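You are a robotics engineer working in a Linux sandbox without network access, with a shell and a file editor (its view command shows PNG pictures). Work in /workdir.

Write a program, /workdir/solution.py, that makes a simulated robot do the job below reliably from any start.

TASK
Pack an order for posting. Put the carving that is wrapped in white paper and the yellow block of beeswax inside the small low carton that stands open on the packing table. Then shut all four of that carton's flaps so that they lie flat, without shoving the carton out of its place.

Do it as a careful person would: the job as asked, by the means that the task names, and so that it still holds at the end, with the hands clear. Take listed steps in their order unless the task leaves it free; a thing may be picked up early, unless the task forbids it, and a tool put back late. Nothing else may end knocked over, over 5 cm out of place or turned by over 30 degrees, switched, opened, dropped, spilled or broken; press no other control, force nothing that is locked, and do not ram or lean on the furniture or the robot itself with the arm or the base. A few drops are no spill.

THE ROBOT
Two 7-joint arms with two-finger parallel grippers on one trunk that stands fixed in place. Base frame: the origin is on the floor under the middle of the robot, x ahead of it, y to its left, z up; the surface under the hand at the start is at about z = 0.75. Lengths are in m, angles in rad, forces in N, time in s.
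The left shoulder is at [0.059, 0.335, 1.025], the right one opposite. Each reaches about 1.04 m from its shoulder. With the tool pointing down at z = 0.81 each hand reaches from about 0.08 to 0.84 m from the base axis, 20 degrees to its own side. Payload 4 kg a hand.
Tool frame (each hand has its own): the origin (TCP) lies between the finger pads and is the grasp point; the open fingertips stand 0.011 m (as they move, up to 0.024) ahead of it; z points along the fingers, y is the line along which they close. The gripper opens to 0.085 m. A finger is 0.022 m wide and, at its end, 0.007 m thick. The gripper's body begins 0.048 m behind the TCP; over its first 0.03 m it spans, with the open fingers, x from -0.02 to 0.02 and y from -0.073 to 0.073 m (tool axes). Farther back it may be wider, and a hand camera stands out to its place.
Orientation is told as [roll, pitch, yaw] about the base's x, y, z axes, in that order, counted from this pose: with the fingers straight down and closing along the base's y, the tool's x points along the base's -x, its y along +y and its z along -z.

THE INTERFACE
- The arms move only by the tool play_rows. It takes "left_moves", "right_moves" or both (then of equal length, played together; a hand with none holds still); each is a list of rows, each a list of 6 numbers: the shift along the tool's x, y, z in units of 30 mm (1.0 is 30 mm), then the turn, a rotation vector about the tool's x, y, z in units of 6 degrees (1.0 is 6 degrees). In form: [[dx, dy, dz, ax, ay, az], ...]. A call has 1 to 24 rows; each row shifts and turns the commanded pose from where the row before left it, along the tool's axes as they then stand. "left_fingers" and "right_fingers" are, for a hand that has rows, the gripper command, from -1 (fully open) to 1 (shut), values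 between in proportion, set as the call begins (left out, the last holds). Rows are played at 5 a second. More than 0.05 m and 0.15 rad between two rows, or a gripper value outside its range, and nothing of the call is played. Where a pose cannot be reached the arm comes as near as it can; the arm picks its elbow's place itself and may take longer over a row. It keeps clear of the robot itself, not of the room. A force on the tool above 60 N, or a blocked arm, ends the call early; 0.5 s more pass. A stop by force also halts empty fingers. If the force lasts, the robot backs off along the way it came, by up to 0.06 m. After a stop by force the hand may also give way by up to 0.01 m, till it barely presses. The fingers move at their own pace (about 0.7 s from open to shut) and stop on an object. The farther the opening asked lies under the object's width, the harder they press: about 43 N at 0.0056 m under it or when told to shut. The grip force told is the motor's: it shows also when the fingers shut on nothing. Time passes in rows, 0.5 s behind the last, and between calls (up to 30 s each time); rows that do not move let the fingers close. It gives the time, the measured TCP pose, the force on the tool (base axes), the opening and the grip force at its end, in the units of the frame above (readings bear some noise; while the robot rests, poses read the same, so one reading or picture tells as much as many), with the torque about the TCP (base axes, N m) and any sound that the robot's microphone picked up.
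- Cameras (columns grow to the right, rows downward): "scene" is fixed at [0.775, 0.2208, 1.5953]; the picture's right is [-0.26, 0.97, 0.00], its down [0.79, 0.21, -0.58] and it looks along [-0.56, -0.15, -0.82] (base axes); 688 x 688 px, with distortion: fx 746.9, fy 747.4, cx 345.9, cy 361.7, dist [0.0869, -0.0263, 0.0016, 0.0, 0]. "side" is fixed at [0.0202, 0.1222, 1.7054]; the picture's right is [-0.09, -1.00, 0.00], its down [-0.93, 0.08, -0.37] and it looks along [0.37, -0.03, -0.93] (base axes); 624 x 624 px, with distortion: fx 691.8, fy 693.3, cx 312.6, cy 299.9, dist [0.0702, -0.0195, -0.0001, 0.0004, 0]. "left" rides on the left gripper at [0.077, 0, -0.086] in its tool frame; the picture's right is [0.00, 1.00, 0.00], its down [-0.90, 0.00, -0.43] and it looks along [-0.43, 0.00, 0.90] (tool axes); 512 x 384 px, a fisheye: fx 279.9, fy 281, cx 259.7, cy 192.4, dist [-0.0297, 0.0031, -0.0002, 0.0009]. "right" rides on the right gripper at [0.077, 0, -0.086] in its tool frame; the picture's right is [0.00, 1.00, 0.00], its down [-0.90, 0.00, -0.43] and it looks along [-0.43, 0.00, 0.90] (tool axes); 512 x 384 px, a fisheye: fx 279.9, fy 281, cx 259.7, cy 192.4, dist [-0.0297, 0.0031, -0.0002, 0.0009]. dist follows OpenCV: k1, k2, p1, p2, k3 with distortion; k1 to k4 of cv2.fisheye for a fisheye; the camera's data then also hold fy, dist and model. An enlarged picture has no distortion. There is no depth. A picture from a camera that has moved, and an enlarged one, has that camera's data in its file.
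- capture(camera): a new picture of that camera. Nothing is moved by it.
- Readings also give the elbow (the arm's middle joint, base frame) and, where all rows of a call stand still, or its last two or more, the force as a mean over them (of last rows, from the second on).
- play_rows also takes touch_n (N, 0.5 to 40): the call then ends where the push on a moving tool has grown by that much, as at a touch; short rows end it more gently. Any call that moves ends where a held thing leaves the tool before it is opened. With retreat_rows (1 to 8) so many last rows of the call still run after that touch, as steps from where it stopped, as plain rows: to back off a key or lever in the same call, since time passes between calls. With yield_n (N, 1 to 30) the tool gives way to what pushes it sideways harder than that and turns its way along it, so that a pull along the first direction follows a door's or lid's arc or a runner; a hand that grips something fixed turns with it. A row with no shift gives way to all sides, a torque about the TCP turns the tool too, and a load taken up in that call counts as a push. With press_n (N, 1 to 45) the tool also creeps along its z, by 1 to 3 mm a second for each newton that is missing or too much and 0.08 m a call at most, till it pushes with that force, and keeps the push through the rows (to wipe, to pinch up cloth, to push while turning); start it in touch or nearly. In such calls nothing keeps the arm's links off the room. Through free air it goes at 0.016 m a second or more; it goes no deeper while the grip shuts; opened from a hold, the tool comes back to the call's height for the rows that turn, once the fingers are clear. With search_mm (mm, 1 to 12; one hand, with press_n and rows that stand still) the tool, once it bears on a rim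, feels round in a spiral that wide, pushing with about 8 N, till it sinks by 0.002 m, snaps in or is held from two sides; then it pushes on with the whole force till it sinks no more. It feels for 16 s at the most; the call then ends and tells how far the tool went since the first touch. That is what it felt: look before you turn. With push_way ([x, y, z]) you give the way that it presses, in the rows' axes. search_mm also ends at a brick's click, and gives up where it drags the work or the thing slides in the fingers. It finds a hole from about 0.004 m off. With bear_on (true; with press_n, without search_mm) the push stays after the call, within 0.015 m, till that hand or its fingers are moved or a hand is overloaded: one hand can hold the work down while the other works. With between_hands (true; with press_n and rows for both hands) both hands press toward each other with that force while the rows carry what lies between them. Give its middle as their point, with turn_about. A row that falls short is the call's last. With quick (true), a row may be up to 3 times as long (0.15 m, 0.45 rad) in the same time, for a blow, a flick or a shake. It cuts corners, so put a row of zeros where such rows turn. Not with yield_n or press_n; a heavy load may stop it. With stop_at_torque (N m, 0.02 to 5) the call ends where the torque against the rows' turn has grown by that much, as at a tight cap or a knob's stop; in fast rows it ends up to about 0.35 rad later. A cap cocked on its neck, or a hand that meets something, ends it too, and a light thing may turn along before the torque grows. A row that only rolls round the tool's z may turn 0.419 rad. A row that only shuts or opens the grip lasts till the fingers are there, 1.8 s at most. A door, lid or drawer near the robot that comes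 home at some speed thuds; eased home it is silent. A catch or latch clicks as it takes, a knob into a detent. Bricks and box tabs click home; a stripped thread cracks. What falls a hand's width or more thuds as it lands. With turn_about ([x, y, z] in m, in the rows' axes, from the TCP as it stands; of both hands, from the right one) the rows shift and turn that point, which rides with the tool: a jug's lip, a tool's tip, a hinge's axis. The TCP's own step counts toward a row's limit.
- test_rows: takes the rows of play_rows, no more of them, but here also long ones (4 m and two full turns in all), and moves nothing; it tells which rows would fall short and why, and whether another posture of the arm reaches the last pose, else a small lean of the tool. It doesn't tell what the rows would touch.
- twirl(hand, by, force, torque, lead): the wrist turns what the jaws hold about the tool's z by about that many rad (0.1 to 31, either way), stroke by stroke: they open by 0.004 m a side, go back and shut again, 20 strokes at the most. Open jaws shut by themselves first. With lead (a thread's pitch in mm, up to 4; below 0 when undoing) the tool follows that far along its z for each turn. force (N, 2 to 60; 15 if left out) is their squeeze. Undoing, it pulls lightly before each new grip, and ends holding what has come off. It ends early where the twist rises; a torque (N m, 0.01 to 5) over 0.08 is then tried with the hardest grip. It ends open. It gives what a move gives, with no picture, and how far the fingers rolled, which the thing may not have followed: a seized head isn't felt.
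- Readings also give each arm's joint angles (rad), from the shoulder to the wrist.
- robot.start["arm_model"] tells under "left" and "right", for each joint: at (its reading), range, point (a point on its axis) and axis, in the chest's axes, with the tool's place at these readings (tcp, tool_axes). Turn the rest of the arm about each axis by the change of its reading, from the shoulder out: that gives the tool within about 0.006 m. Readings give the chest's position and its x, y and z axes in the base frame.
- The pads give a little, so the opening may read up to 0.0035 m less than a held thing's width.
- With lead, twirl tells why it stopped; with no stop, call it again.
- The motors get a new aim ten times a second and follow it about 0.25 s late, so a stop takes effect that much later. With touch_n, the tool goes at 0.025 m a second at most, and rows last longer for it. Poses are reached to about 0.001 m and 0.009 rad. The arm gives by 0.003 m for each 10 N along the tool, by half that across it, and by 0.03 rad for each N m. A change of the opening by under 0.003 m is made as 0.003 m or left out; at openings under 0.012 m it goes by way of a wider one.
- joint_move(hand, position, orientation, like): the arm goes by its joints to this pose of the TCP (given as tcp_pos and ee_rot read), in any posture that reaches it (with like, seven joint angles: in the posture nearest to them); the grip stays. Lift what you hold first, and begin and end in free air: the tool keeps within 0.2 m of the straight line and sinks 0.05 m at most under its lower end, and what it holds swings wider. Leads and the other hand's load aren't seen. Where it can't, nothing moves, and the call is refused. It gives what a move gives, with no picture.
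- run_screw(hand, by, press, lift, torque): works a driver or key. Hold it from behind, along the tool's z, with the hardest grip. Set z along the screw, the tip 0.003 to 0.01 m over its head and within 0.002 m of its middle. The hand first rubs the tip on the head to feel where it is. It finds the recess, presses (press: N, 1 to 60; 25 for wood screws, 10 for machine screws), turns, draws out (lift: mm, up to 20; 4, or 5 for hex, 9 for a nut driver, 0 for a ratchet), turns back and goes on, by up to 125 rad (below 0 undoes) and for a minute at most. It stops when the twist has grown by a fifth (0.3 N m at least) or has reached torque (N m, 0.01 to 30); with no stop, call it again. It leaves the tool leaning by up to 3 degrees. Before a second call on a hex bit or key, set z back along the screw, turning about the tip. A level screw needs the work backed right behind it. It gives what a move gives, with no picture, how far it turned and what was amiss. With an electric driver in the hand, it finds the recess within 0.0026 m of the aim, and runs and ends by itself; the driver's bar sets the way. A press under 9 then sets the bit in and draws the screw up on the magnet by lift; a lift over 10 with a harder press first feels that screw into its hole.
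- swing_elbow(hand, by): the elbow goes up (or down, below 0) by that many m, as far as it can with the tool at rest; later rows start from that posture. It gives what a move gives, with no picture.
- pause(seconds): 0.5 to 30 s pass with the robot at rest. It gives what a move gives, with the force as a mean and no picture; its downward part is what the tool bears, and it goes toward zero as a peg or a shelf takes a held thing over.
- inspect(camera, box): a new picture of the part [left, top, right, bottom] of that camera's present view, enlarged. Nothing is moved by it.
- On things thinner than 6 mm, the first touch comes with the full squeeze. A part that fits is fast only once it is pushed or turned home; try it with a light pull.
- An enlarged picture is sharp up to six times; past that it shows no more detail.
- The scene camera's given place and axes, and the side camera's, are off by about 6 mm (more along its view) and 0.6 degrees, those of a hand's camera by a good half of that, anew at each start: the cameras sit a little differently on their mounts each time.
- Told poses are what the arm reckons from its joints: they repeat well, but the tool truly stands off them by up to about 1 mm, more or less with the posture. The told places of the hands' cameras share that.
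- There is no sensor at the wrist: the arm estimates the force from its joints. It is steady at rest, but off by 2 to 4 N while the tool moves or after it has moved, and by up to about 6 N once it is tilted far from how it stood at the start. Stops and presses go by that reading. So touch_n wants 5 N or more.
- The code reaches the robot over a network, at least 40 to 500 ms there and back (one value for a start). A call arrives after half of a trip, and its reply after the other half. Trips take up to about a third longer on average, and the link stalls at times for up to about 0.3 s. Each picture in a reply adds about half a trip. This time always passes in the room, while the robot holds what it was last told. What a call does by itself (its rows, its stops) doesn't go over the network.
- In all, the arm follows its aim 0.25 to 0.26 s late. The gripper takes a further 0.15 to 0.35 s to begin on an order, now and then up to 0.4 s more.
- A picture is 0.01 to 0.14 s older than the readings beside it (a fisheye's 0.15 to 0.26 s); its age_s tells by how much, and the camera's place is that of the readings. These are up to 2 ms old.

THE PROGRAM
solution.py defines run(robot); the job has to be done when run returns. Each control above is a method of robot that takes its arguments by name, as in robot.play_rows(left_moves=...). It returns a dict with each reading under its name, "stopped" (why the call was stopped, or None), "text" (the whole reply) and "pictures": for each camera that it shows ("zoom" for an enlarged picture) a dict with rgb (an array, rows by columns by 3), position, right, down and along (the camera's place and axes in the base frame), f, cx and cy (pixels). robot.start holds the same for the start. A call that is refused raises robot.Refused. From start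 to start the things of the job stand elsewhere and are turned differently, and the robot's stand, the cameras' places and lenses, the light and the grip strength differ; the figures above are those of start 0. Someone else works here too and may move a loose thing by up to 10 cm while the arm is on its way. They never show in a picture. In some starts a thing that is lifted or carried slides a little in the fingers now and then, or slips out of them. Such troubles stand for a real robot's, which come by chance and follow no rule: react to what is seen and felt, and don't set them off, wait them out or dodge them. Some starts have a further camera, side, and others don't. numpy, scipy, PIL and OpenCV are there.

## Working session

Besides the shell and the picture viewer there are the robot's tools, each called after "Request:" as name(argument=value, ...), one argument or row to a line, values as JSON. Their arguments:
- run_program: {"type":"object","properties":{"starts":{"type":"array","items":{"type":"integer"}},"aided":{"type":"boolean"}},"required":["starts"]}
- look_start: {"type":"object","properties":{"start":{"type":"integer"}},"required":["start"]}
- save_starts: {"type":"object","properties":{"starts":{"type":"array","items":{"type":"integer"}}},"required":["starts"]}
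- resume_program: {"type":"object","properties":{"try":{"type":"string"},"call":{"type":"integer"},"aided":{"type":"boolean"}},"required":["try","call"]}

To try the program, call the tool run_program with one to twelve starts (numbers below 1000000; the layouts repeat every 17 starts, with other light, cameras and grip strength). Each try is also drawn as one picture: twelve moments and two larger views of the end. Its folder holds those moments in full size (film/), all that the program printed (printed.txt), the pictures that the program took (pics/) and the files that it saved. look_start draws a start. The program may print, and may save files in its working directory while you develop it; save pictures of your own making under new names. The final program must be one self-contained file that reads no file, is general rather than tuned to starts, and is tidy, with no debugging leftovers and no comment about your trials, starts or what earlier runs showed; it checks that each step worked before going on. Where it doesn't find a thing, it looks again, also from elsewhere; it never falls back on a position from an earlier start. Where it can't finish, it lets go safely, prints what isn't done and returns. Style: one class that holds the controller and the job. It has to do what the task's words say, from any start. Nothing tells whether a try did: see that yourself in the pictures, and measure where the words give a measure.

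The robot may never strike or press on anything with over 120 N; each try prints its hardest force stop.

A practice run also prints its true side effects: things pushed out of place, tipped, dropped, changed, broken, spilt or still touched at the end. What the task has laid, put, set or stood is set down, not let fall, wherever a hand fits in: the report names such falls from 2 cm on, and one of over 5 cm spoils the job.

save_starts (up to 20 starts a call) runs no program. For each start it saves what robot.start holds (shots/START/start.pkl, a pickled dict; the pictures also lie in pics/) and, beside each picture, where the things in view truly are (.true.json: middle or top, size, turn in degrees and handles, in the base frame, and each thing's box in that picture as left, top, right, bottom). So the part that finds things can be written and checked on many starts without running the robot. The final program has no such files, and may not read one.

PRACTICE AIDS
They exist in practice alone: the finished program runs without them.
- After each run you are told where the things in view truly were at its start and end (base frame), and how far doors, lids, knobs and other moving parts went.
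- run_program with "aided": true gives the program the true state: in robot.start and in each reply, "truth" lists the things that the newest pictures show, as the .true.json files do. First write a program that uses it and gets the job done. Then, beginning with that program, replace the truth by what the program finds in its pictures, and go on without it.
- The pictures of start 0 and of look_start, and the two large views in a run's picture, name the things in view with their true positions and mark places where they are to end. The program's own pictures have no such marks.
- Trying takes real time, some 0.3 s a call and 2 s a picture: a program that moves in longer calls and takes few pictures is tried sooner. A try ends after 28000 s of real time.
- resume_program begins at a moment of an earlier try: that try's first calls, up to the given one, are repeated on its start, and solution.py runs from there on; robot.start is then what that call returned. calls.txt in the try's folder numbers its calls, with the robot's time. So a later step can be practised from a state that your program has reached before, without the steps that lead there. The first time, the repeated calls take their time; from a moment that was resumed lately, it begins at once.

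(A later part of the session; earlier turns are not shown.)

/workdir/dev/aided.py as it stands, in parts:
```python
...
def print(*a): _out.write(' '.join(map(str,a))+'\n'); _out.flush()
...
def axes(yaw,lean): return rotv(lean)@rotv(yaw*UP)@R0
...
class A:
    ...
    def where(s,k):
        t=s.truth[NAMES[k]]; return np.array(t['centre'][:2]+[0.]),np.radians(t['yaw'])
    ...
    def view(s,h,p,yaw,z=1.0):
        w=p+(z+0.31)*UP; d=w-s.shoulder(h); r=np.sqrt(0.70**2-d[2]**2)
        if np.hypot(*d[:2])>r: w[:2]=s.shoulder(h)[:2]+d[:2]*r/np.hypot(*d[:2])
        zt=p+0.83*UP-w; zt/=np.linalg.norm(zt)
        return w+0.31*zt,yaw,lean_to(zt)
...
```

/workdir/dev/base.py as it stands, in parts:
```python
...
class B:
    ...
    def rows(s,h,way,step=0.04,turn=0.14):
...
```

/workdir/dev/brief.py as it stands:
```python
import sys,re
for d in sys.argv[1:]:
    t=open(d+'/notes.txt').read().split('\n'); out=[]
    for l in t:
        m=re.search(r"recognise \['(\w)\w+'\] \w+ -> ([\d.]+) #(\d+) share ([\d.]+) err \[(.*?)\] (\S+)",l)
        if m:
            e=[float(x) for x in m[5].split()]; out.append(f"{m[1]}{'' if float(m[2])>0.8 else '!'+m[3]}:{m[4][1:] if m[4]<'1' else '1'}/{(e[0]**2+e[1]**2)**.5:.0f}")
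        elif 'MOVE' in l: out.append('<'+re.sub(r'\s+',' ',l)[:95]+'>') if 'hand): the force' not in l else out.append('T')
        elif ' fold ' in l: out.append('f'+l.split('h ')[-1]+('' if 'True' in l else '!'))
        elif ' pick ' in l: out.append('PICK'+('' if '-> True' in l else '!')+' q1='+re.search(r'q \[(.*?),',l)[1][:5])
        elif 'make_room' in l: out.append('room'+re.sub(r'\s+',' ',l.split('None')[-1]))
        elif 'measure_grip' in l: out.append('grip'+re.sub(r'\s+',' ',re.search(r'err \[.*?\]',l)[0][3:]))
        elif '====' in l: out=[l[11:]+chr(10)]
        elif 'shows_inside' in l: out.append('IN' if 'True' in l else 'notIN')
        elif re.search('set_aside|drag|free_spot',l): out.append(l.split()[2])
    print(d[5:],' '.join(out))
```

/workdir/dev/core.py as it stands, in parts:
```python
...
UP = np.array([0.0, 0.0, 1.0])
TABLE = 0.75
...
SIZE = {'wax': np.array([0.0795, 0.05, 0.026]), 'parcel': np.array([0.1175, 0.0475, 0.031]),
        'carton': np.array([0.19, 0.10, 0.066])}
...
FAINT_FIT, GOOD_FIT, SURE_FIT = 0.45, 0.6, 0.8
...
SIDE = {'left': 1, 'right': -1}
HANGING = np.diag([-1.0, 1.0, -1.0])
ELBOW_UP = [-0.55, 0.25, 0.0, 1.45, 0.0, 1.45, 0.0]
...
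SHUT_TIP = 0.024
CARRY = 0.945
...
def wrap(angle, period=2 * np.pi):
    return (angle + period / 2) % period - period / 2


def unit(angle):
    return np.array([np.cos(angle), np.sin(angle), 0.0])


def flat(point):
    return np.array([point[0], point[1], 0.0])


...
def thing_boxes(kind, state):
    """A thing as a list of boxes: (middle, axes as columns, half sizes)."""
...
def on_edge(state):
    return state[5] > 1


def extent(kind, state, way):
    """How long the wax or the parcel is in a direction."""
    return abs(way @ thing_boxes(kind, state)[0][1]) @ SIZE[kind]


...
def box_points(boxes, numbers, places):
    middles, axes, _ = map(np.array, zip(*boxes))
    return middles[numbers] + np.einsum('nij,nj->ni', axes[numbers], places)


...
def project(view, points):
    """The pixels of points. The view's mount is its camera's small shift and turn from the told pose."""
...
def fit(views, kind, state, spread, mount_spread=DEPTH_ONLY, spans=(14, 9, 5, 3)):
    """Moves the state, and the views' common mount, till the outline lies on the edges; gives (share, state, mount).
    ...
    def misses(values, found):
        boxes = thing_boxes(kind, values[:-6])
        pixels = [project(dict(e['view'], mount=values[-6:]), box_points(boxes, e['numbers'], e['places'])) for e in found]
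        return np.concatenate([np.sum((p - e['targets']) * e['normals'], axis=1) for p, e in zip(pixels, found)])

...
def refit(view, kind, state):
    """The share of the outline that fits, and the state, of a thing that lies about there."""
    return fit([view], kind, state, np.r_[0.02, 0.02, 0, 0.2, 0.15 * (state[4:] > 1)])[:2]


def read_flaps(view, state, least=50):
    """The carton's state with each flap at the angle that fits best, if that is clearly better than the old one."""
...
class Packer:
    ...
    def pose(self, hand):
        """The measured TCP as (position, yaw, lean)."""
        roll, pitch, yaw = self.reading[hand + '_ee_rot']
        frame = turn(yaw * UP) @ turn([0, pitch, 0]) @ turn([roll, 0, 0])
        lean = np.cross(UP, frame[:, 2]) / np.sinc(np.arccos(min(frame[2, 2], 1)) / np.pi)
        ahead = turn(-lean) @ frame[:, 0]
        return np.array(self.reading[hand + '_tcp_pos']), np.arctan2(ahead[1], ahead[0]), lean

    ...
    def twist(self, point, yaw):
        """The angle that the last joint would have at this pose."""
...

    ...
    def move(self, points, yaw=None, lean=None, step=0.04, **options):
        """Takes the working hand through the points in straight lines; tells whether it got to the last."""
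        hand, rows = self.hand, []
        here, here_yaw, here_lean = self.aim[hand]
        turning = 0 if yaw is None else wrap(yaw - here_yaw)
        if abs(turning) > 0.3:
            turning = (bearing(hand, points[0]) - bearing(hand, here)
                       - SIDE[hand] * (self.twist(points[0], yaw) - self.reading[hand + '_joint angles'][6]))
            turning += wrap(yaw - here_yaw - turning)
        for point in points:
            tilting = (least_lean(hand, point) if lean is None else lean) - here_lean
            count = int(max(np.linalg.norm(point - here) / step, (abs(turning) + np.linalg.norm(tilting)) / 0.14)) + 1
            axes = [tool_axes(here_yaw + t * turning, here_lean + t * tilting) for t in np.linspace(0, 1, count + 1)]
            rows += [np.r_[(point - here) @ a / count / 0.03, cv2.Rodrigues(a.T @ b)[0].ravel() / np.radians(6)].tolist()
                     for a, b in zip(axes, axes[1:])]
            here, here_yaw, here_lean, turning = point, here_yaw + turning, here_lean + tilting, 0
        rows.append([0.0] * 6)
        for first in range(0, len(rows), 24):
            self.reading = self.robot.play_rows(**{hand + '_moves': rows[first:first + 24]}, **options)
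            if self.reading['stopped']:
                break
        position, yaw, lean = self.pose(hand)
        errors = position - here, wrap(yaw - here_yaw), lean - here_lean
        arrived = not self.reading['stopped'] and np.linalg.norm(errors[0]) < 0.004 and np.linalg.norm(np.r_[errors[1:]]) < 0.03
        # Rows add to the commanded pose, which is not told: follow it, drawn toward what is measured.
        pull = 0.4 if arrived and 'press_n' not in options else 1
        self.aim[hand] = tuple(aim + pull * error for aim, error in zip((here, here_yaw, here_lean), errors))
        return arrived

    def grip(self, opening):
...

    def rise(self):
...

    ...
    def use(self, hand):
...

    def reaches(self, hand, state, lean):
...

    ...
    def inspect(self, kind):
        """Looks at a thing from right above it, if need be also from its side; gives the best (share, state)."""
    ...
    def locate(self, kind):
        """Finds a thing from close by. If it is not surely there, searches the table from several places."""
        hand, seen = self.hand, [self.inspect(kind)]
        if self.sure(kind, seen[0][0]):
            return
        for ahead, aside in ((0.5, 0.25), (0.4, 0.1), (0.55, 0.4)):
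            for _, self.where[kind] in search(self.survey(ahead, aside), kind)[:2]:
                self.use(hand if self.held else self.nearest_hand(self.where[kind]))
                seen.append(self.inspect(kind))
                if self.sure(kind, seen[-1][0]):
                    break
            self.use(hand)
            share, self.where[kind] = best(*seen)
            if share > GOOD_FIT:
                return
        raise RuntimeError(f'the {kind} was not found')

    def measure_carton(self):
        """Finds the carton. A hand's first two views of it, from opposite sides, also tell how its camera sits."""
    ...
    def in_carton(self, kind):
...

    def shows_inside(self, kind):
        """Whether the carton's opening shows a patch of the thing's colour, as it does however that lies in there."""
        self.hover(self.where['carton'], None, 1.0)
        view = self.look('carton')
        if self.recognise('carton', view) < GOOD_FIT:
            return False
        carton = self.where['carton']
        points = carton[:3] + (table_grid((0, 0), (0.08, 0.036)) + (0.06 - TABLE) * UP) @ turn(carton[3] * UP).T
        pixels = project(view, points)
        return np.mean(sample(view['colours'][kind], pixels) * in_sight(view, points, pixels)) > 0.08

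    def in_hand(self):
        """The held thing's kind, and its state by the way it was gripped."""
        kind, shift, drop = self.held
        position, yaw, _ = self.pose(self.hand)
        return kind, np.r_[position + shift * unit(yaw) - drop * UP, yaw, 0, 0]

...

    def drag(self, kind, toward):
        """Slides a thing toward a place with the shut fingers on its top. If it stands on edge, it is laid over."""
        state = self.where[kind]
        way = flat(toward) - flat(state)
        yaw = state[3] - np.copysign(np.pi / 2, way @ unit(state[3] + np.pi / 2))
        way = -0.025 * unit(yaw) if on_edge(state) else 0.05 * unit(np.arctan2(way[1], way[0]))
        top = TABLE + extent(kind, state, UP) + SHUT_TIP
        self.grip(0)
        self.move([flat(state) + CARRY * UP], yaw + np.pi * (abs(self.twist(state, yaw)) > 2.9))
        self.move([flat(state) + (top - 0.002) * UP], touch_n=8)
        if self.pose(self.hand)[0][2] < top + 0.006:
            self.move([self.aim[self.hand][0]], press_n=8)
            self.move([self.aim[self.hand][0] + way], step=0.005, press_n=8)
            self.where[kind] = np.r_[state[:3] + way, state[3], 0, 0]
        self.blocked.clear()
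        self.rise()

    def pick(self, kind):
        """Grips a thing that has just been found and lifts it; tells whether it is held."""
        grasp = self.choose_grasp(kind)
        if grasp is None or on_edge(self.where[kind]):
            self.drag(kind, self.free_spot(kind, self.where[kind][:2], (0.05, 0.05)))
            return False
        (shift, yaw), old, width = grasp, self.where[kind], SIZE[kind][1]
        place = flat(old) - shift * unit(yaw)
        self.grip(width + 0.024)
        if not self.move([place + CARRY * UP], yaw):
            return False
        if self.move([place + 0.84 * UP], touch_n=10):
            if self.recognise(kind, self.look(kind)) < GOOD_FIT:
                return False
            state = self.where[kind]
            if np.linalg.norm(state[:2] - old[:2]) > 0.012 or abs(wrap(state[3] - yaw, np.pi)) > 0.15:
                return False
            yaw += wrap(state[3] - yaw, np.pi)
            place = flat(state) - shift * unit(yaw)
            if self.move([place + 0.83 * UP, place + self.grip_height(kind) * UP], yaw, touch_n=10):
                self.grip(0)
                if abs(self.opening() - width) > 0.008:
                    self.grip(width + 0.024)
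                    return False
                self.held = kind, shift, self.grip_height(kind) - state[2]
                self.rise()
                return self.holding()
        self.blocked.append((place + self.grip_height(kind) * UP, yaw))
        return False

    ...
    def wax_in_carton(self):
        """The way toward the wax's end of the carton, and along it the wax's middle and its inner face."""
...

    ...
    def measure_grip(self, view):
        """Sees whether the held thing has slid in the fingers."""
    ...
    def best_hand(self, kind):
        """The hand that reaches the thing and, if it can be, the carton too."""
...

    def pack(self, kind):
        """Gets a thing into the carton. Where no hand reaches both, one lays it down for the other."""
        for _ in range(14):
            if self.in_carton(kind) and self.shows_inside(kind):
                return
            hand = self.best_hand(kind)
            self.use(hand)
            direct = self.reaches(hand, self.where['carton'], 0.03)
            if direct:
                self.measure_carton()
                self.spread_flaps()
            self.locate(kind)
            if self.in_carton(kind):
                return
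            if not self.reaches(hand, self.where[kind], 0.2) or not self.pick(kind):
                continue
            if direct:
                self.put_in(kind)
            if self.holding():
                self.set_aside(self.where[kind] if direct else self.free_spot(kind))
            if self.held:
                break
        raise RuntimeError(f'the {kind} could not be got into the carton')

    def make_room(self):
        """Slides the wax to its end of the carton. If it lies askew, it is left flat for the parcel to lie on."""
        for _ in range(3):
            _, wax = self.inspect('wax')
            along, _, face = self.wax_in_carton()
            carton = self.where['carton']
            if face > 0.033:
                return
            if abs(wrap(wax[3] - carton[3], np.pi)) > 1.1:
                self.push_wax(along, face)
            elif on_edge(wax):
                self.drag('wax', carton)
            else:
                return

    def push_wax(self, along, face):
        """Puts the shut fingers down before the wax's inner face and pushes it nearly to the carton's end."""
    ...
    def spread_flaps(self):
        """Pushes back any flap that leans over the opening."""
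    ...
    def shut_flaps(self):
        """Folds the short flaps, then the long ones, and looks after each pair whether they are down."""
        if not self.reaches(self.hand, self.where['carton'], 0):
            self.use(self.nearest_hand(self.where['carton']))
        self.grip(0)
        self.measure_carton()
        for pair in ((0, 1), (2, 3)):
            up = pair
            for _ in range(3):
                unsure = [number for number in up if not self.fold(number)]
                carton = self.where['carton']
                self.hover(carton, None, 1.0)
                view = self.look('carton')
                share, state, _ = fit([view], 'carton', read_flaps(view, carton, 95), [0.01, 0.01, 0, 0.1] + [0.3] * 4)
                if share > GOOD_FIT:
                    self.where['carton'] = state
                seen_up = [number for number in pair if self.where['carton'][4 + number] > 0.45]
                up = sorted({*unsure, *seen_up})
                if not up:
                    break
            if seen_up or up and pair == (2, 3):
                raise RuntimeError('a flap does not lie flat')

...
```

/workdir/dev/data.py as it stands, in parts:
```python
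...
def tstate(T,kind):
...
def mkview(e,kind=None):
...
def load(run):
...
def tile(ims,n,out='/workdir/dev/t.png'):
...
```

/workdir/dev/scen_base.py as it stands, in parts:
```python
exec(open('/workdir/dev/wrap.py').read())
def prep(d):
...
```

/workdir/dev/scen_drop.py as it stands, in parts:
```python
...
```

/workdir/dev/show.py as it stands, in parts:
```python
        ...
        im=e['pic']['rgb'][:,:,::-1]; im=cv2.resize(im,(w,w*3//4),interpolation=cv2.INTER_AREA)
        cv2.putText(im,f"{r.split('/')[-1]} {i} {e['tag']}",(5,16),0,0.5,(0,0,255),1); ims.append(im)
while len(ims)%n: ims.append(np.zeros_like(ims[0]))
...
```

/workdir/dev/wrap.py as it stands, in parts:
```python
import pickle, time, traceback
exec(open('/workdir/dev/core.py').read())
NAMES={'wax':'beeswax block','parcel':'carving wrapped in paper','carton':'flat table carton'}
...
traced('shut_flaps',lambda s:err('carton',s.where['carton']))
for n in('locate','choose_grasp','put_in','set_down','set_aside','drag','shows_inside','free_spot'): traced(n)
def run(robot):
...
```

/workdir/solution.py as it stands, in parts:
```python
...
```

```bash
cd /workdir; python3 dev/brief.py runs/019_* | cut -c1-1300; grep -n -A24 DROPPED runs/019_start10/notes.txt | cut -c1-200; grep -n -A16 DROPPED runs/019_start16/notes.txt | cut -c1-200; python3 - <<'E'
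exec(open('/workdir/dev/data.py').read())
L=load('019_start10'); ims=[]
for i,e in enumerate(L):
    if i>=17: im=e['pic']['rgb'][:,:,::-1].copy(); cv2.putText(im,f"{i} {e['tag']}",(5,18),0,0.6,(0,0,255),2); ims.append(im)
tile(ims[:6],3)
E
```

```text
019_start10 c:.63/2 w:.97/1 w:1/2 PICK q1=-1.18 grip [-0.1 0.1 2.6] c:.98/1 IN w:.94/2 w:.80/1 room [67. 41.9] c:.97/5 p:1/5 p:.94/4 PICK q1=-0.06 c:.93/4 IN c:.97/4 T f2.0 T f11.3! T f11.0! T f11.3! T f2.3 T T f9.6! T f9.7! T f9.8!
019_start16 c:.75/2 w:1/1 w:1/2 PICK q1=-0.31 c:.93/0 IN w:1/1 T < 32 70.4 MOVE short [0.349, 0.025, 0.945] [ 0.2 -0.7 -4. ] None [-0.3, 0.3, 0.2] ([0.199, 0.539> drag w:.98/2 T drag w!14:.60/40 w!15:.68/3 w!16:.68/5 room [42.3 1.3] c:.89/5 p:1/3 p:.86/2 PICK q1=0.316 grip [1.5 1.6 1.2] T T set_aside c:.85/3 p:1/3 p:.88/2 PICK q1=0.312 grip [0.9 1.1 1.5] T T set_aside c:.85/3 p:1/3 p:.86/2 PICK q1=0.314 grip [1.3 1.9 1.1] T T set_aside c:.86/3 p:1/3 p:.88/3 PICK q1=0.323 grip [1.4 1. 1.1] T T set_aside c:.86/3 p:1/4 p:.85/3 PICK q1=0.316 grip [1.1 1.1 1.2] T T set_aside c:.87/3 p:1/3 p:.85/2 PICK q1=0.319 grip [1.2 1.1 1.1] T T set_aside c:.85/2 p:1/3 p:.85/2 PICK q1=0.318 grip [2. 1.2 1. ] T T set_aside c:.86/3 p:1/3 p:.87/2 PICK q1=0.314 grip [2. 1.4 1.4] T T set_aside c:.84/2 p:1/3 p:.85/3 PICK q1=0.309 grip [2.1 1.5 0.7] T T set_aside c:.85/3 p:1/4 p:.84/2 PICK q1=0.326 grip [1.3 0.7 1.2] T T set_aside c:.85/3 p:1/3 p:.86/2 PICK q1=0.312 grip [2.2 1. 0.6] T T set_aside c:.85/3 p:1/3 p:.86/2 PICK q1=0.314 grip [1.4 1.2 0.6] T T set_aside c:.85/2 p:1/3 p:.86/2 PICK q1=0.319 grip [1.3 1.7 1.1] T T set_aside c:.85/4 p:1/3 p:.86/2 PICK q1=0.314 grip [1.4 1.3 0.7] T T set_aside
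23:DROPPED {'wax': ([0.368, -0.037, 0.766], 0.0, 0), 'parcel': ([0.37, -0.156, 0.809], 90.0, 47), 'carton': ([0.368, -0.104, 0.783], -90.0, 0)} [118.3 110.  110.  110. ]
24- 58 122.2   recognise ['carton'] right -> 0.9435589909553528 #19 share 0.93 err [3.3 1.2 0. ] 0.1 tilt 0 flaps [110. 111. 110. 110.] true [118.3 110.  110.  110. ]
25- 58 122.2  shows_inside ['parcel'] right -> True 
26- 61 124.6     recognise ['carton'] right -> 0.9765771627426147 #20 share 0.97 err [3.7 0.6 0. ] 0.1 tilt 0 flaps [110. 113. 110. 110.] true [118.3 110.  110.  110. ]
27- 61 124.6    locate ['carton'] right -> None 
28- 61 124.6   measure_carton [] right -> None err [3.7 0.6 0. ] 0.1 tilt 0 flaps [110. 113. 110. 110.] true [118.3 110.  110.  110. ] mount [ 0.6  0.7  0.6 -0.2  0.8  0.2]
29- 65 136.3    MOVE short [0.372, -0.033, 0.838] [-0.5 -0.5  6. ] stopped in row 5 (right hand): the force [1.3, -0.3, 2.1] 
30- 65 136.3   fold [0] right -> True h 2.0
31- 70 149.1    MOVE short [0.372, -0.173, 0.838] [ 0.6 -1.7 15.3] stopped in row 2 (right hand): the force [-1.2, 0.6, 5.4] 
32- 70 149.1   fold [1] right -> False h 11.3
33- 77 164.1    MOVE short [0.372, -0.173, 0.838] [ 0.6 -2.  15. ] stopped in row 3 (right hand): the force [-0.5, -0.1, 5.2] 
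34- 77 164.1   fold [1] right -> False h 11.0
35- 84 179.1    MOVE short [0.372, -0.173, 0.838] [ 1.2 -0.7 15.3] stopped in row 3 (right hand): the force [-0.4, 1.1, 2.1] 
36- 84 179.1   fold [1] right -> False h 11.3
37- 91 195.9    MOVE short [0.393, -0.102, 0.843] [0.2 0.5 6.3] stopped in row 4 (right hand): the force [-0.2, 0.2, 1.5] 
38- 91 195.9   fold [2] right -> True h 2.3
39- 94 203.3    MOVE short [0.259, -0.103, 0.846] [-0.3  0.1  6.9] stopped in row 4 (right hand): the force [-0.2, -0.1, 0.8] 
40- 96 210.0    MOVE short [0.351, -0.103, 0.843] [-0.8  0.7 13.6] stopped in row 3 (right hand): the force [0.5, 1.0, 2.5] 
41- 96 210.0   fold [3] right -> False h 9.6
42-103 226.3    MOVE short [0.351, -0.103, 0.843] [-0.3 -0.2 13.7] stopped in row 3 (right hand): the force [-0.2, -0.5, 2.2] 
43-103 226.3   fold [3] right -> False h 9.7
44-110 242.6    MOVE short [0.351, -0.103, 0.843] [-0.1  0.6 13.8] stopped in row 3 (right hand): the force [0.4, -1.0, 1.3] 
45-110 242.6   fold [3] right -> False h 9.8
8:DROPPED {'wax': ([0.34, 0.046, 0.779], -156.0, 90), 'parcel': ([0.365, -0.29, 0.766], 128.0, 0), 'carton': ([0.399, 0.034, 0.783], 21.0, 0)} [110.  110.  110.1 114.8]
9- 24  54.9   recognise ['carton'] left -> 0.921032726764679 #11 share 0.93 err [0.1 0.4 0. ] -0.1 tilt 0 flaps [106. 113. 110. 117.] true [110.  110.  110.1 114.8]
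10- 24  54.9  shows_inside ['wax'] left -> True 
11- 26  56.3   recognise ['wax'] left -> 1.0 #12 share 1.00 err [-1.3  0.3 -4. ] -0.0 tilt 90
12- 29  66.0    MOVE short [0.339, 0.046, 0.823] [-0.1 -0.2  5.3] stopped in row 5 (left hand): the force  [0.5, 0.2, 0.0] 
13- 32  70.4    MOVE short [0.349, 0.025, 0.945] [ 0.2 -0.7 -4. ] None [-0.3, 0.3, 0.2] ([0.199, 0.539, -0.908, 1.73, 0.463, 1.105, -0.103], [])
14- 32  70.4   drag ['wax'] left -> None 
15- 34  73.6   recognise ['wax'] left -> 0.9861420392990112 #13 share 0.98 err [ 2.1  0.8 -4. ] -0.0 tilt 90
16- 37  83.6    MOVE short [0.352, 0.026, 0.822] [-0.7 -0.2  5.4] stopped in row 5 (left hand): the force  [0.5, 1.5, 0.1] 
17- 40  88.0   drag ['wax'] left -> None 
18- 42  91.2   recognise ['wax'] left -> 0.0 #14 share 0.60 err [ 37.5 -12.6  -4. ] 89.1 tilt 90
19- 44  94.7   recognise ['wax'] left -> 0.0 #15 share 0.68 err [ 1.4  2.5 -4. ] 0.4 tilt 90
20- 46  96.1   recognise ['wax'] left -> 0.6805950999259949 #16 share 0.68 err [ 5.4 -0.6 -4. ] -0.3 tilt 90
21- 46  96.1  make_room [] left -> None [42.3  1.3]
22- 51 111.0   recognise ['carton'] right -> 0.8879899382591248 #18 share 0.89 err [5.4 0.2 0. ] 0.3 tilt 0 flaps [107. 113. 110. 116.] true [110.  110.  110.1 114.9]
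23- 51 111.0  measure_carton [] right -> None err [0.1 1.8 0. ] 0.2 tilt 0 flaps [108. 111. 110. 114.] true [110.  110.  110.1 114.9] mount [ 1.3  3.   2.  -2.1  2.8  1. ]
24- 53 113.7   recognise ['parcel'] right -> 1.0 #19 share 1.00 err [2.7 1.3 0. ] 0.4 tilt 0
```

View /workdir/dev/t.png

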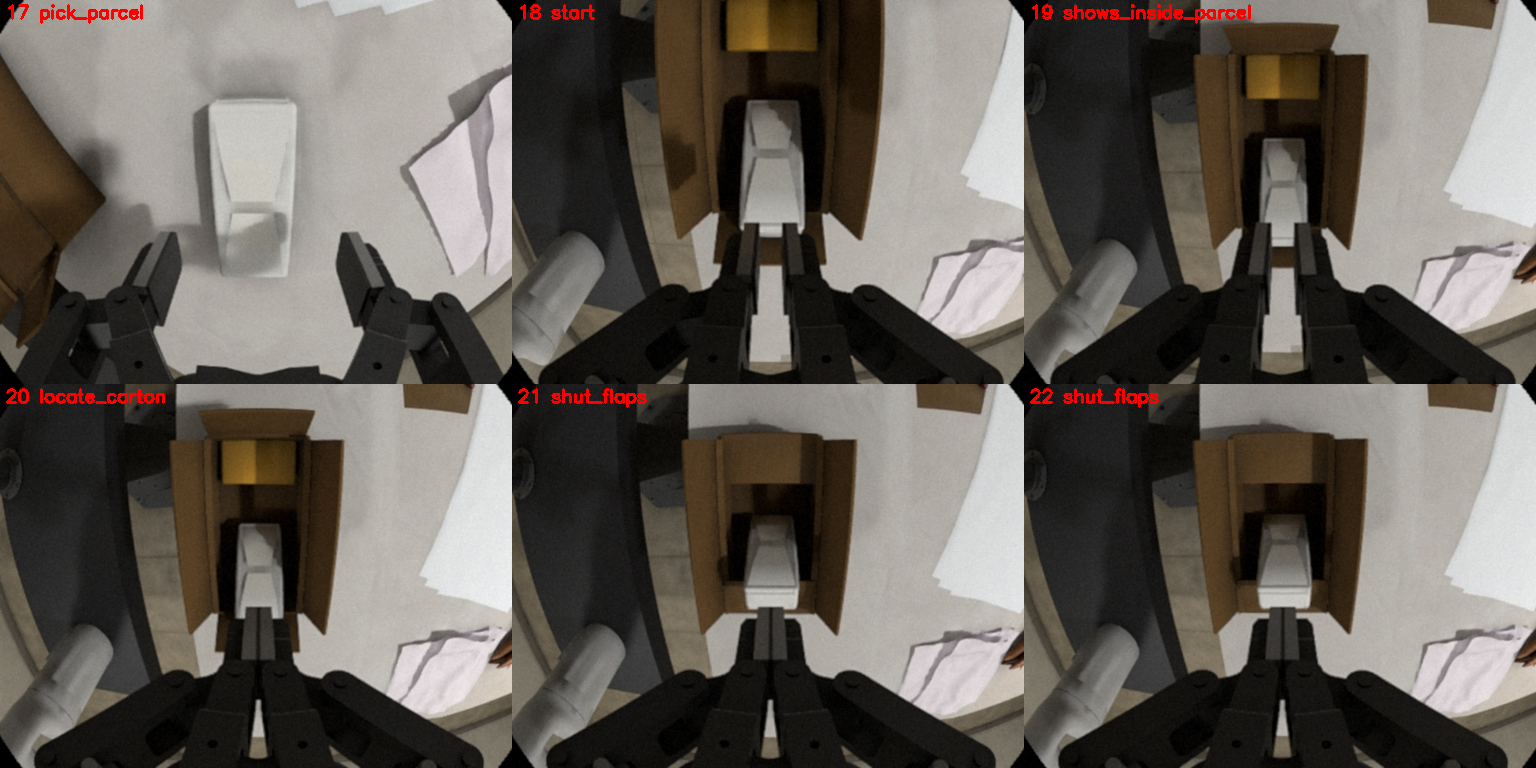

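```bash
cd /workdir; python3 - <<'E'
p='/workdir/dev/core.py'; s=open(p).read()
def rep(a,b):
    global s
    assert s.count(a)==1,(s.count(a),a)
    s=s.replace(a,b)
a=s.index("    def shows_inside("); b=s.index("    def in_hand(")
s=s[:a]+s[b:]
rep("""            if self.in_carton(kind) and self.shows_inside(kind):
                return
            hand = self.best_hand(kind)
            self.use(hand)
            direct = self.reaches(hand, self.where['carton'], 0.03)
            if direct:
                self.measure_carton()
                self.spread_flaps()
            self.locate(kind)
""","""            if self.in_carton(kind):
                self.locate(kind)
                if self.in_carton(kind):
                    return
            hand = self.best_hand(kind)
            self.use(hand)
            direct = self.reaches(hand, self.where['carton'], 0.03)
            if direct:
                self.measure_carton()
                self.spread_flaps()
            self.locate(kind)
""")
rep("""            _, wax = self.inspect('wax')
            along, _, face = self.wax_in_carton()
            carton = self.where['carton']
            if face > 0.033:
                return
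            if abs(wrap(wax[3] - carton[3], np.pi)) > 1.1:
                self.push_wax(along, face)
            elif on_edge(wax):
                self.drag('wax', carton)
            else:
                return
""","""            along, _, face = self.wax_in_carton()
            wax, carton = self.where['wax'], self.where['carton']
            crosswise = abs(wrap(wax[3] - carton[3], np.pi)) > 1.1
            if face > 0.033 or not crosswise and not on_edge(wax):
                return
            if crosswise:
                self.push_wax(along, face)
            else:
                self.drag('wax', carton)
            self.locate('wax')
""")
a=s.index("    def drag("); b=s.index("    def pick(")
s=s[:a]+'''    def drag(self, kind, toward):
        """Slides a thing toward a place with the shut fingers on its top. If it stands on edge, it is laid over."""
        state = self.where[kind]
        start, way = flat(state), flat(toward) - flat(state)
        yaw = state[3] + np.copysign(np.pi / 2, way @ unit(state[3] + np.pi / 2))
        if on_edge(state):
            start, way = start + (SIZE[kind][2] / 2 + 0.004) * unit(yaw), 0.025 * unit(yaw)
        else:
            way = 0.05 * unit(np.arctan2(way[1], way[0]))
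        top = TABLE + extent(kind, state, UP) + SHUT_TIP
        self.grip(0)
        self.move([start + CARRY * UP], yaw + np.pi * (abs(self.twist(state, yaw + np.pi)) < 2.9))
        self.move([start + (top - 0.002) * UP], touch_n=8)
        if self.pose(self.hand)[0][2] < top + 0.006:
            self.move([self.aim[self.hand][0]], press_n=8)
            self.move([self.aim[self.hand][0] + way], step=0.005, press_n=8)
            self.where[kind] = np.r_[start + way + TABLE * UP, state[3], 0, 0]
        self.blocked.clear()
        self.rise()

'''+s[b:]
rep("""                seen_up = [number for number in pair if self.where['carton'][4 + number] > 0.45]
                up = sorted({*unsure, *seen_up})
                if not up:
                    break
            if seen_up or up and pair == (2, 3):
                raise""","""                up = [number for number in pair if number in unsure or self.where['carton'][4 + number] > 0.45]
                if not up:
                    break
            else:
                raise""")
open(p,'w').write(s)
p='/workdir/dev/wrap.py'; s=open(p).read()
rep(",'shows_inside'","")
open(p,'w').write(s)
E
cp dev/scen_drop.py solution.py
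```

```text
(no output)
```

Request:
run_program(
  starts=[16],
  aided=true,
)

```text
start 16: the program ran to its end; ended at 185 s after 83 calls; force stops 0; side effects: wax was dropped, not set down; beeswax block was let fall 15 cm into its place; picture: runs/020_start16/film.png
truly, at the start (base frame, m): carving wrapped in paper middle [0.365, -0.29, 0.766], turned 128.0 degrees; flat table carton top [0.4, 0.033, 0.753], turned 22.0 degrees; beeswax block middle [0.36, 0.253, 0.762], turned 173.0 degrees; flat table carton first short flap middle [0.304, -0.005, 0.841], turned to 110.0 degrees (shut 0.0, open 110.0); flat table carton second short flap middle [0.496, 0.071, 0.841], turned to 110.0 degrees (shut 0.0, open 110.0); flat table carton front long flap middle [0.421, -0.021, 0.846], turned to 110.0 degrees (shut 0.0, open 110.0); flat table carton back long flap middle [0.379, 0.087, 0.846], turned to 110.0 degrees (shut 0.0, open 110.0); tall table carton first short flap middle [0.62, 0.237, 0.894], turned to -0.0 degrees (shut 0.0, open 110.0); tall table carton back long flap middle [0.613, 0.292, 0.899], turned to -0.0 degrees (shut 0.0, open 110.0); tall table carton front long flap middle [0.669, 0.261, 0.899], turned to -0.0 degrees (shut 0.0, open 110.0); tall table carton second short flap middle [0.662, 0.316, 0.894], turned to -0.0 degrees (shut 0.0, open 110.0); flat table carton middle [0.4, 0.033, 0.783], turned 22.0 degrees; tall table carton middle [0.641, 0.276, 0.821], turned 62.0 degrees; white wrapping sheet middle [0.747, -0.119, 0.751], its own corners [[0.817, -0.358, 0.751], [0.936, 0.045, 0.751], [0.677, 0.121, 0.752], [0.558, -0.282, 0.75]], 100% lying open; white wrapping sheet middle [0.756, -0.128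, 0.751], its own corners [[0.836, -0.364, 0.751], [0.938, 0.044, 0.751], [0.676, 0.109, 0.751], [0.574, -0.299, 0.75]], 100% lying open; white wrapping sheet middle [0.765, -0.122, 0.75], its own corners [[0.856, -0.354, 0.75], [0.939, 0.057, 0.75], [0.674, 0.111, 0.75], [0.591, -0.301, 0.75]], 100% lying open
truly, at the end (base frame, m): carving wrapped in paper middle [0.374, 0.025, 0.795], turned -159.0 degrees; flat table carton top [0.4, 0.034, 0.753], turned 21.0 degrees; beeswax block middle [0.355, 0.011, 0.766], turned -158.0 degrees; flat table carton first short flap middle [0.333, 0.009, 0.818], turned to -0.0 degrees (shut 0.0, open 110.0); flat table carton second short flap middle [0.466, 0.06, 0.818], turned to -0.0 degrees (shut 0.0, open 110.0); flat table carton front long flap middle [0.409, 0.01, 0.823], turned to -0.0 degrees (shut 0.0, open 110.0); flat table carton back long flap middle [0.39, 0.058, 0.823], turned to -0.0 degrees (shut 0.0, open 110.0); tall table carton back long flap middle [0.613, 0.292, 0.899], turned to -0.0 degrees (shut 0.0, open 110.0); tall table carton first short flap middle [0.62, 0.237, 0.894], turned to -0.0 degrees (shut 0.0, open 110.0); tall table carton front long flap middle [0.669, 0.261, 0.899], turned to -0.0 degrees (shut 0.0, open 110.0); pale pink wrapping sheet middle [0.682, -0.48, 0.755], its own corners [[0.803, -0.549, 0.751], [0.793, -0.392, 0.763], [0.563, -0.411, 0.758], [0.573, -0.565, 0.756]], 100% lying open; pale pink wrapping sheet middle [0.704, -0.51, 0.764], its own corners [[0.769, -0.635, 0.764], [0.795, -0.406, 0.776], [0.638, -0.388, 0.781], [0.613, -0.615, 0.75]], 100% lying open
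truly, parts that move: flat table carton first short flap turns from 0 (shut) to 110 (open) degrees: 110 at the start, -0 to 110.1 on the way, -0 at the end; flat table carton second short flap turns from 0 (shut) to 110 (open) degrees: 110 at the start, -0 to 110 on the way, -0 at the end; flat table carton front long flap turns from 0 (shut) to 110 (open) degrees: 110 at the start, -0 to 119.6 on the way, -0 at the end; flat table carton back long flap turns from 0 (shut) to 110 (open) degrees: 110 at the start, -0 to 122.5 on the way, -0 at the end; tall table carton first short flap turns from 0 (shut) to 110 (open) degrees: -0 at the start, -0 to -0 on the way, -0 at the end; tall table carton back long flap turns from 0 (shut) to 110 (open) degrees: -0 at the start, -0 to -0 on the way, -0 at the end; tall table carton front long flap turns from 0 (shut) to 110 (open) degrees: -0 at the start, -0 to -0 on the way, -0 at the end; tall table carton second short flap turns from 0 (shut) to 110 (open) degrees: -0 at the start, -0 to -0 on the way, -0 at the end
The beeswax and the carving are in the carton, and its four flaps are shut.
```

```bash
cd /workdir; python3 dev/brief.py runs/020_* | cut -c1-900; grep -h DROPPED runs/020_*/notes.txt; awk 'length>120{print FILENAME": "FNR": "length}' dev/core.py
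```

```text
020_start16 c:.79/2 w:1/1 w:1/2 PICK q1=-0.32 w:1/3 T drag w:1/2 room [47.8 7.9] c:.89/5 p:1/3 p:.86/2 PICK q1=0.314 grip [1.5 1.8 1. ] p:1/2 c:.82/2 T f2.6 T f2.2 T f2.3 T f2.1
DROPPED {'wax': ([0.34, 0.047, 0.779], -158.0, 90), 'parcel': ([0.365, -0.29, 0.766], 128.0, 0), 'carton': ([0.399, 0.034, 0.783], 21.0, 0)} [110. 110. 110. 115.]
dev/core.py: 255: 123
dev/core.py: 389: 121
dev/core.py: 399: 128
```

```bash
cd /workdir; python3 - <<'E'
p='/workdir/dev/core.py'; s=open(p).read()
def rep(a,b):
    global s
    assert s.count(a)==1,(s.count(a),a)
    s=s.replace(a,b)
rep("""        boxes = thing_boxes(kind, values[:-6])
        pixels = [project(dict(e['view'], mount=values[-6:]), box_points(boxes, e['numbers'], e['places'])) for e in found]
""","""        boxes, mount = thing_boxes(kind, values[:-6]), values[-6:]
        pixels = [project(dict(e['view'], mount=mount), box_points(boxes, e['numbers'], e['places'])) for e in found]
""")
rep("""            rows += [np.r_[(point - here) @ a / count / 0.03, cv2.Rodrigues(a.T @ b)[0].ravel() / np.radians(6)].tolist()
                     for a, b in zip(axes, axes[1:])]
""","""            for before, after in zip(axes, axes[1:]):
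                shift, spin = (point - here) @ before / count, cv2.Rodrigues(before.T @ after)[0].ravel()
                rows.append(np.r_[shift / ROW_SHIFT, spin / ROW_TURN].tolist())
""")
rep("""        arrived = not self.reading['stopped'] and np.linalg.norm(errors[0]) < 0.004 and np.linalg.norm(np.r_[errors[1:]]) < 0.03
""","""        arrived = (not self.reading['stopped'] and np.linalg.norm(errors[0]) < 0.004
                   and np.linalg.norm(np.r_[errors[1:]]) < 0.03)
""")
rep("""HANGING = np.diag""","""ROW_SHIFT, ROW_TURN = 0.03, np.radians(6)
HANGING = np.diag""")
rep("""                if share > GOOD_FIT:
                    self.where['carton'] = state
                up =""","""                if share > GOOD_FIT:
                    self.where['carton'] = state
                elif unsure:
                    self.locate('carton')
                up =""")
open(p,'w').write(s)
E
awk 'length>120{print FILENAME": "FNR": "length}' dev/core.py; python3 -m pyflakes dev/core.py 2>&1 | head; for n in $(grep -oE "^[A-Z_]+(, [A-Z_]+)* =" dev/core.py | tr -d '=,') $(grep -oE "def [a-z_]+" dev/core.py | cut -c5-); do c=$(grep -cw $n dev/core.py); [ $c -lt 2 ] && echo unused $n; done; sed -n 595,790p dev/core.py
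```

```text
python3.13: No module named pyflakes
unused __init__
        self.blocked.clear()
        self.rise()

    def pick(self, kind):
        """Grips a thing that has just been found and lifts it; tells whether it is held."""
        grasp = self.choose_grasp(kind)
        if grasp is None or on_edge(self.where[kind]):
            self.drag(kind, self.free_spot(kind, self.where[kind][:2], (0.05, 0.05)))
            return False
        (shift, yaw), old, width = grasp, self.where[kind], SIZE[kind][1]
        place = flat(old) - shift * unit(yaw)
        self.grip(width + 0.024)
        if not self.move([place + CARRY * UP], yaw):
            return False
        if self.move([place + 0.84 * UP], touch_n=10):
            if self.recognise(kind, self.look(kind)) < GOOD_FIT:
                return False
            state = self.where[kind]
            if np.linalg.norm(state[:2] - old[:2]) > 0.012 or abs(wrap(state[3] - yaw, np.pi)) > 0.15:
                return False
            yaw += wrap(state[3] - yaw, np.pi)
            place = flat(state) - shift * unit(yaw)
            if self.move([place + 0.83 * UP, place + self.grip_height(kind) * UP], yaw, touch_n=10):
                self.grip(0)
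                if abs(self.opening() - width) > 0.008:
                    self.grip(width + 0.024)
                    return False
                self.held = kind, shift, self.grip_height(kind) - state[2]
                self.rise()
                return self.holding()
        self.blocked.append((place + self.grip_height(kind) * UP, yaw))
        return False

    def holding(self):
        """Whether the hand still holds its thing. One that has slipped out will be sought under the hand."""
        if self.held:
            kind, state = self.in_hand()
            if 'left the tool' in str(self.reading['stopped']) or self.opening() < SIZE[kind][1] - 0.008:
                self.where[kind] = np.r_[state[:2], TABLE, state[3:]]
                self.held = None
                self.grip(min(self.opening() + 0.01, SIZE[kind][1] + 0.007))
                self.rise()
        return bool(self.held)

    def set_down(self, ground, lowest):
        """Lowers the held thing onto the ground under it and lets go, unless it is stopped well above it."""
        kind, _, drop = self.held
        place, height = flat(self.aim[self.hand][0]), max(ground + drop + 0.001, lowest)
        for _ in range(2):
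            self.move([place + height * UP], touch_n=10)
            if not self.holding():
                return
            if self.pose(self.hand)[0][2] < max(ground + drop + 0.015, lowest + 0.003):
                self.where[kind] = np.r_[self.in_hand()[1][:2], ground, self.aim[self.hand][1], 0, 0]
                self.held = None
                self.grip(self.opening() + 0.007)
                break
            self.move([place + (self.pose(self.hand)[0][2] + 0.008) * UP])
        self.rise()

    def set_aside(self, place):
        self.rise()
        self.move([flat(place) + CARRY * UP], self.easy_yaw(place, place[3]))
        if self.holding():
            self.set_down(TABLE, TABLE)

    def free_spot(self, kind, middle=(0.44, 0.0), reach=(0.04, 0.2)):
        """The barest place and yaw in a region of the white table, in easy reach and away from the other things."""
        grid, light, count = table_grid(middle, np.add(reach, 25 * CELL)), 0, 1e-6
        for view in self.overview:
            pixels = project(view, grid)
            seen = in_sight(view, grid, pixels)
            light, count = light + np.minimum(sample(view['rgb'], pixels)[..., 2], 0.8) * seen, count + seen
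        cost = 2 * abs(grid[..., 0] - 0.44) - cv2.GaussianBlur(light / count, (0, 0), 12)
        for other in set(self.where) - {kind}:
            distance = np.linalg.norm(grid - self.where[other][:3], axis=-1)
            cost += 10 * np.maximum(SIZE[other][0] / 2 + 0.13 - distance, 0)
        grid, cost = grid[25:-25, 25:-25], cost[25:-25, 25:-25]
        return np.r_[grid[np.unravel_index(np.argmin(cost), cost.shape)], 0]

    def wax_in_carton(self):
        """The way toward the wax's end of the carton, and along it the wax's middle and its inner face."""
        carton, wax = self.where['carton'], self.where['wax']
        middle = (wax[:3] - carton[:3]) @ unit(carton[3])
        along = np.copysign(1, middle) * unit(carton[3])
        return along, abs(middle), abs(middle) - extent('wax', wax, along) / 2

    def berth(self, kind):
        """Where a thing is to be set down in the carton: the place, its yaw and the height of the ground there."""
        carton = self.where['carton']
        if kind == 'wax':
            along = unit(carton[3]) * np.copysign(1, -from_shoulder(self.hand, carton) @ unit(carton[3]))
            return flat(carton) + 0.027 * along, carton[3] + np.pi / 2, FLOOR
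        along, middle, face = self.wax_in_carton()
        if INNER_END + face > SIZE['parcel'][0] + 0.005:
            return flat(carton) + (face - INNER_END) / 2 * along, carton[3], FLOOR
        return flat(carton) + min(middle, 0.026) * along, carton[3], FLOOR + SIZE['wax'][2]

    def put_in(self, kind):
        """Carries the held thing over the carton, checks on both from there, and lowers it in."""
        for _ in range(3):
            place, yaw, _ = self.berth(kind)
            yaw = self.easy_yaw(place, yaw)
            arrived = self.move([place - self.held[1] * unit(yaw) + CARRY * UP], yaw)
            if not self.holding() or not arrived:
                return
            view = self.look('carton')
            share, carton = refit(view, 'carton', self.where['carton'])
            if share > GOOD_FIT and np.linalg.norm(carton[:2] - self.where['carton'][:2]) < 0.008:
                break
            self.locate('carton')
            if not self.holding():
                return
        if min(self.where['carton'][4:]) < np.radians(95):
            return
        self.where['carton'][:4] = (self.where['carton'][:4] + carton[:4]) / 2
        self.measure_grip(dict(view, blockers=view['blockers'][:-1]))
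        place, wanted, ground = self.berth(kind)
        self.move([place - self.held[1] * unit(yaw) + 0.915 * UP], yaw + wrap(wanted - yaw, np.pi))
        if self.holding():
            self.set_down(ground, LOWEST[kind])

    def measure_grip(self, view):
        """Sees whether the held thing has slid in the fingers."""
        kind, state = self.in_hand()
        share, state, _ = fit([view], kind, state, [0.006, 0.006, 0.006, 0.02, 0.05, 0], np.zeros(6), (24, 14, 9, 5, 3))
        if share > GOOD_FIT:
            position, yaw, _ = self.pose(self.hand)
            sag = abs(state[4]) * SIZE[kind][0] / 2
            self.held = kind, (state[:3] - position) @ unit(yaw), position[2] - state[2] + sag

    def best_hand(self, kind):
        """The hand that reaches the thing and, if it can be, the carton too."""
        state, carton = self.where[kind], self.where['carton']
        return min(SIDE, key=lambda hand: (not self.reaches(hand, state, 0.12), not self.reaches(hand, carton, 0.03),
                                           np.linalg.norm(from_shoulder(hand, state))))

    def pack(self, kind):
        """Gets a thing into the carton. Where no hand reaches both, one lays it down for the other."""
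        for _ in range(14):
            if self.in_carton(kind):
                self.locate(kind)
                if self.in_carton(kind):
                    return
            hand = self.best_hand(kind)
            self.use(hand)
            direct = self.reaches(hand, self.where['carton'], 0.03)
            if direct:
                self.measure_carton()
                self.spread_flaps()
            self.locate(kind)
            if self.in_carton(kind):
                return
            if not self.reaches(hand, self.where[kind], 0.2) or not self.pick(kind):
                continue
            if direct:
                self.put_in(kind)
            if self.holding():
                self.set_aside(self.where[kind] if direct else self.free_spot(kind))
            if self.held:
                break
        raise RuntimeError(f'the {kind} could not be got into the carton')

    def make_room(self):
        """Slides the wax to its end of the carton. If it lies askew, it is left flat for the parcel to lie on."""
        for _ in range(3):
            along, _, face = self.wax_in_carton()
            wax, carton = self.where['wax'], self.where['carton']
            crosswise = abs(wrap(wax[3] - carton[3], np.pi)) > 1.1
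            if face > 0.033 or not crosswise and not on_edge(wax):
                return
            if crosswise:
                self.push_wax(along, face)
            else:
                self.drag('wax', carton)
            self.locate('wax')

    def push_wax(self, along, face):
        """Puts the shut fingers down before the wax's inner face and pushes it nearly to the carton's end."""
        carton = self.where['carton']
        start, low = flat(carton) + (face - 0.017) * along, (FLOOR + 0.016 + SHUT_TIP) * UP
        self.grip(0)
        self.move([start + CARRY * UP], self.easy_yaw(start, carton[3] + np.pi / 2))
        self.move([start + 0.86 * UP])
        if self.move([start + low], touch_n=10):
            self.move([flat(carton) + 0.029 * along + low], step=0.005)
            self.move([flat(carton) + 0.02 * along + low])
            self.where['wax'][:2] += (0.038 - face) * along[:2]
        self.rise()

    # ---- flaps

    def by_flap(self, number, out, up):
        """The TCP at which the near side of the shut fingers' tip is so far outside of a flap's hinge and above it."""
        carton, (facing, offset, height, _) = self.where['carton'], FLAPS[number]
        finger = 0.011 if number < 2 else 0.007
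```

```bash
cd /workdir; python3 - <<'E'
p='/workdir/dev/core.py'; s=open(p).read()
def rep(a,b):
    global s
    assert s.count(a)==1,(s.count(a),a)
    s=s.replace(a,b)
rep("""self.where['carton'][:2]) < 0.008:
                break
""","""self.where['carton'][:2]) < 0.008:
                self.where['carton'][:4] = (self.where['carton'][:4] + carton[:4]) / 2
                self.measure_grip(dict(view, blockers=view['blockers'][:-1]))
                break
""")
rep("""            return
        self.where['carton'][:4] = (self.where['carton'][:4] + carton[:4]) / 2
        self.measure_grip(dict(view, blockers=view['blockers'][:-1]))
""","""            return
""")
open(p,'w').write(s)
E
cat > /tmp/pv.py <<'E'
exec(open('/workdir/dev/data.py').read())
out=[];fl=[]
for d in sorted(glob.glob('/workdir/runs/0*/log.pkl')):
    run=d.split('/')[-2]
    if run<'011' or run.startswith(('014_start31','018','019')): continue
    L=load(run)
    for i,e in enumerate(L):
        if e['tag'].startswith('put_in'):
            v=mkview(e,'carton'); sh,st=refit(v,'carton',e['where']['carton'])
            out.append((round(sh,2),round(1000*np.linalg.norm(st[:2]-e['where']['carton'][:2]),1),run[4:]))
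        if e['tag'].startswith('shut'):
            v=mkview(e,'carton'); c=e['where']['carton']
            sh,st,_=fit([v],'carton',read_flaps(v,c,95),[0.01,0.01,0,0.1]+[0.3]*4)
            fl.append((round(sh,2),int(np.degrees(max(st[4:][c[4:]<0.1],default=0))),round(1000*np.linalg.norm(st[:2]-tstate(e['truth'],'carton')[:2]),1),run[4:]))
f=lambda L:[tuple(x if isinstance(x,str) else float(x) for x in t) for t in L]
print(len(out),f(sorted(out)[:5]),f(sorted(out,key=lambda t:-t[1])[:4]))
print(len(fl),f(sorted(fl)[:6]),f(sorted(fl,key=lambda t:-t[1])[:5]),f(sorted(fl,key=lambda t:-t[2])[:5]))
E
python3 /tmp/pv.py
```

```text
52 [(0.09, 15.1, 'start33'), (0.61, 0.9, 'start27'), (0.73, 1.2, 'start17'), (0.79, 0.7, 'start33'), (0.79, 1.9, 'start16')] [(0.09, 15.1, 'start33'), (0.98, 3.5, 'start26'), (0.99, 2.2, 'start23'), (0.97, 2.1, 'start24')]
60 [(0.75, 0.0, 0.6, 'start17'), (0.75, 5.0, 0.9, 'start17'), (0.77, 4.0, 2.5, 'start16'), (0.77, 5.0, 2.2, 'start16'), (0.79, 0.0, 1.8, 'start33'), (0.8, 0.0, 2.2, 'start27')] [(0.97, 13.0, 1.2, 'start26'), (0.95, 12.0, 1.8, 'start20'), (0.96, 11.0, 1.3, 'start21'), (0.96, 11.0, 1.7, 'start21'), (0.92, 11.0, 1.6, 'start41')] [(0.87, 1.0, 4.8, 'start27'), (0.82, 3.0, 4.8, 'start27'), (0.82, 0.0, 4.7, 'start27'), (0.92, 5.0, 3.4, 'start19'), (0.9, 3.0, 3.4, 'start4')]
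```

```bash
cd /workdir; cp dev/core.py solution.py; cp dev/core.py dev/core_v4.py; python3 -c "import ast;ast.parse(open('solution.py').read())"; grep -nE "open\(|truth|pickle" solution.py
```

```text
(no output)
```

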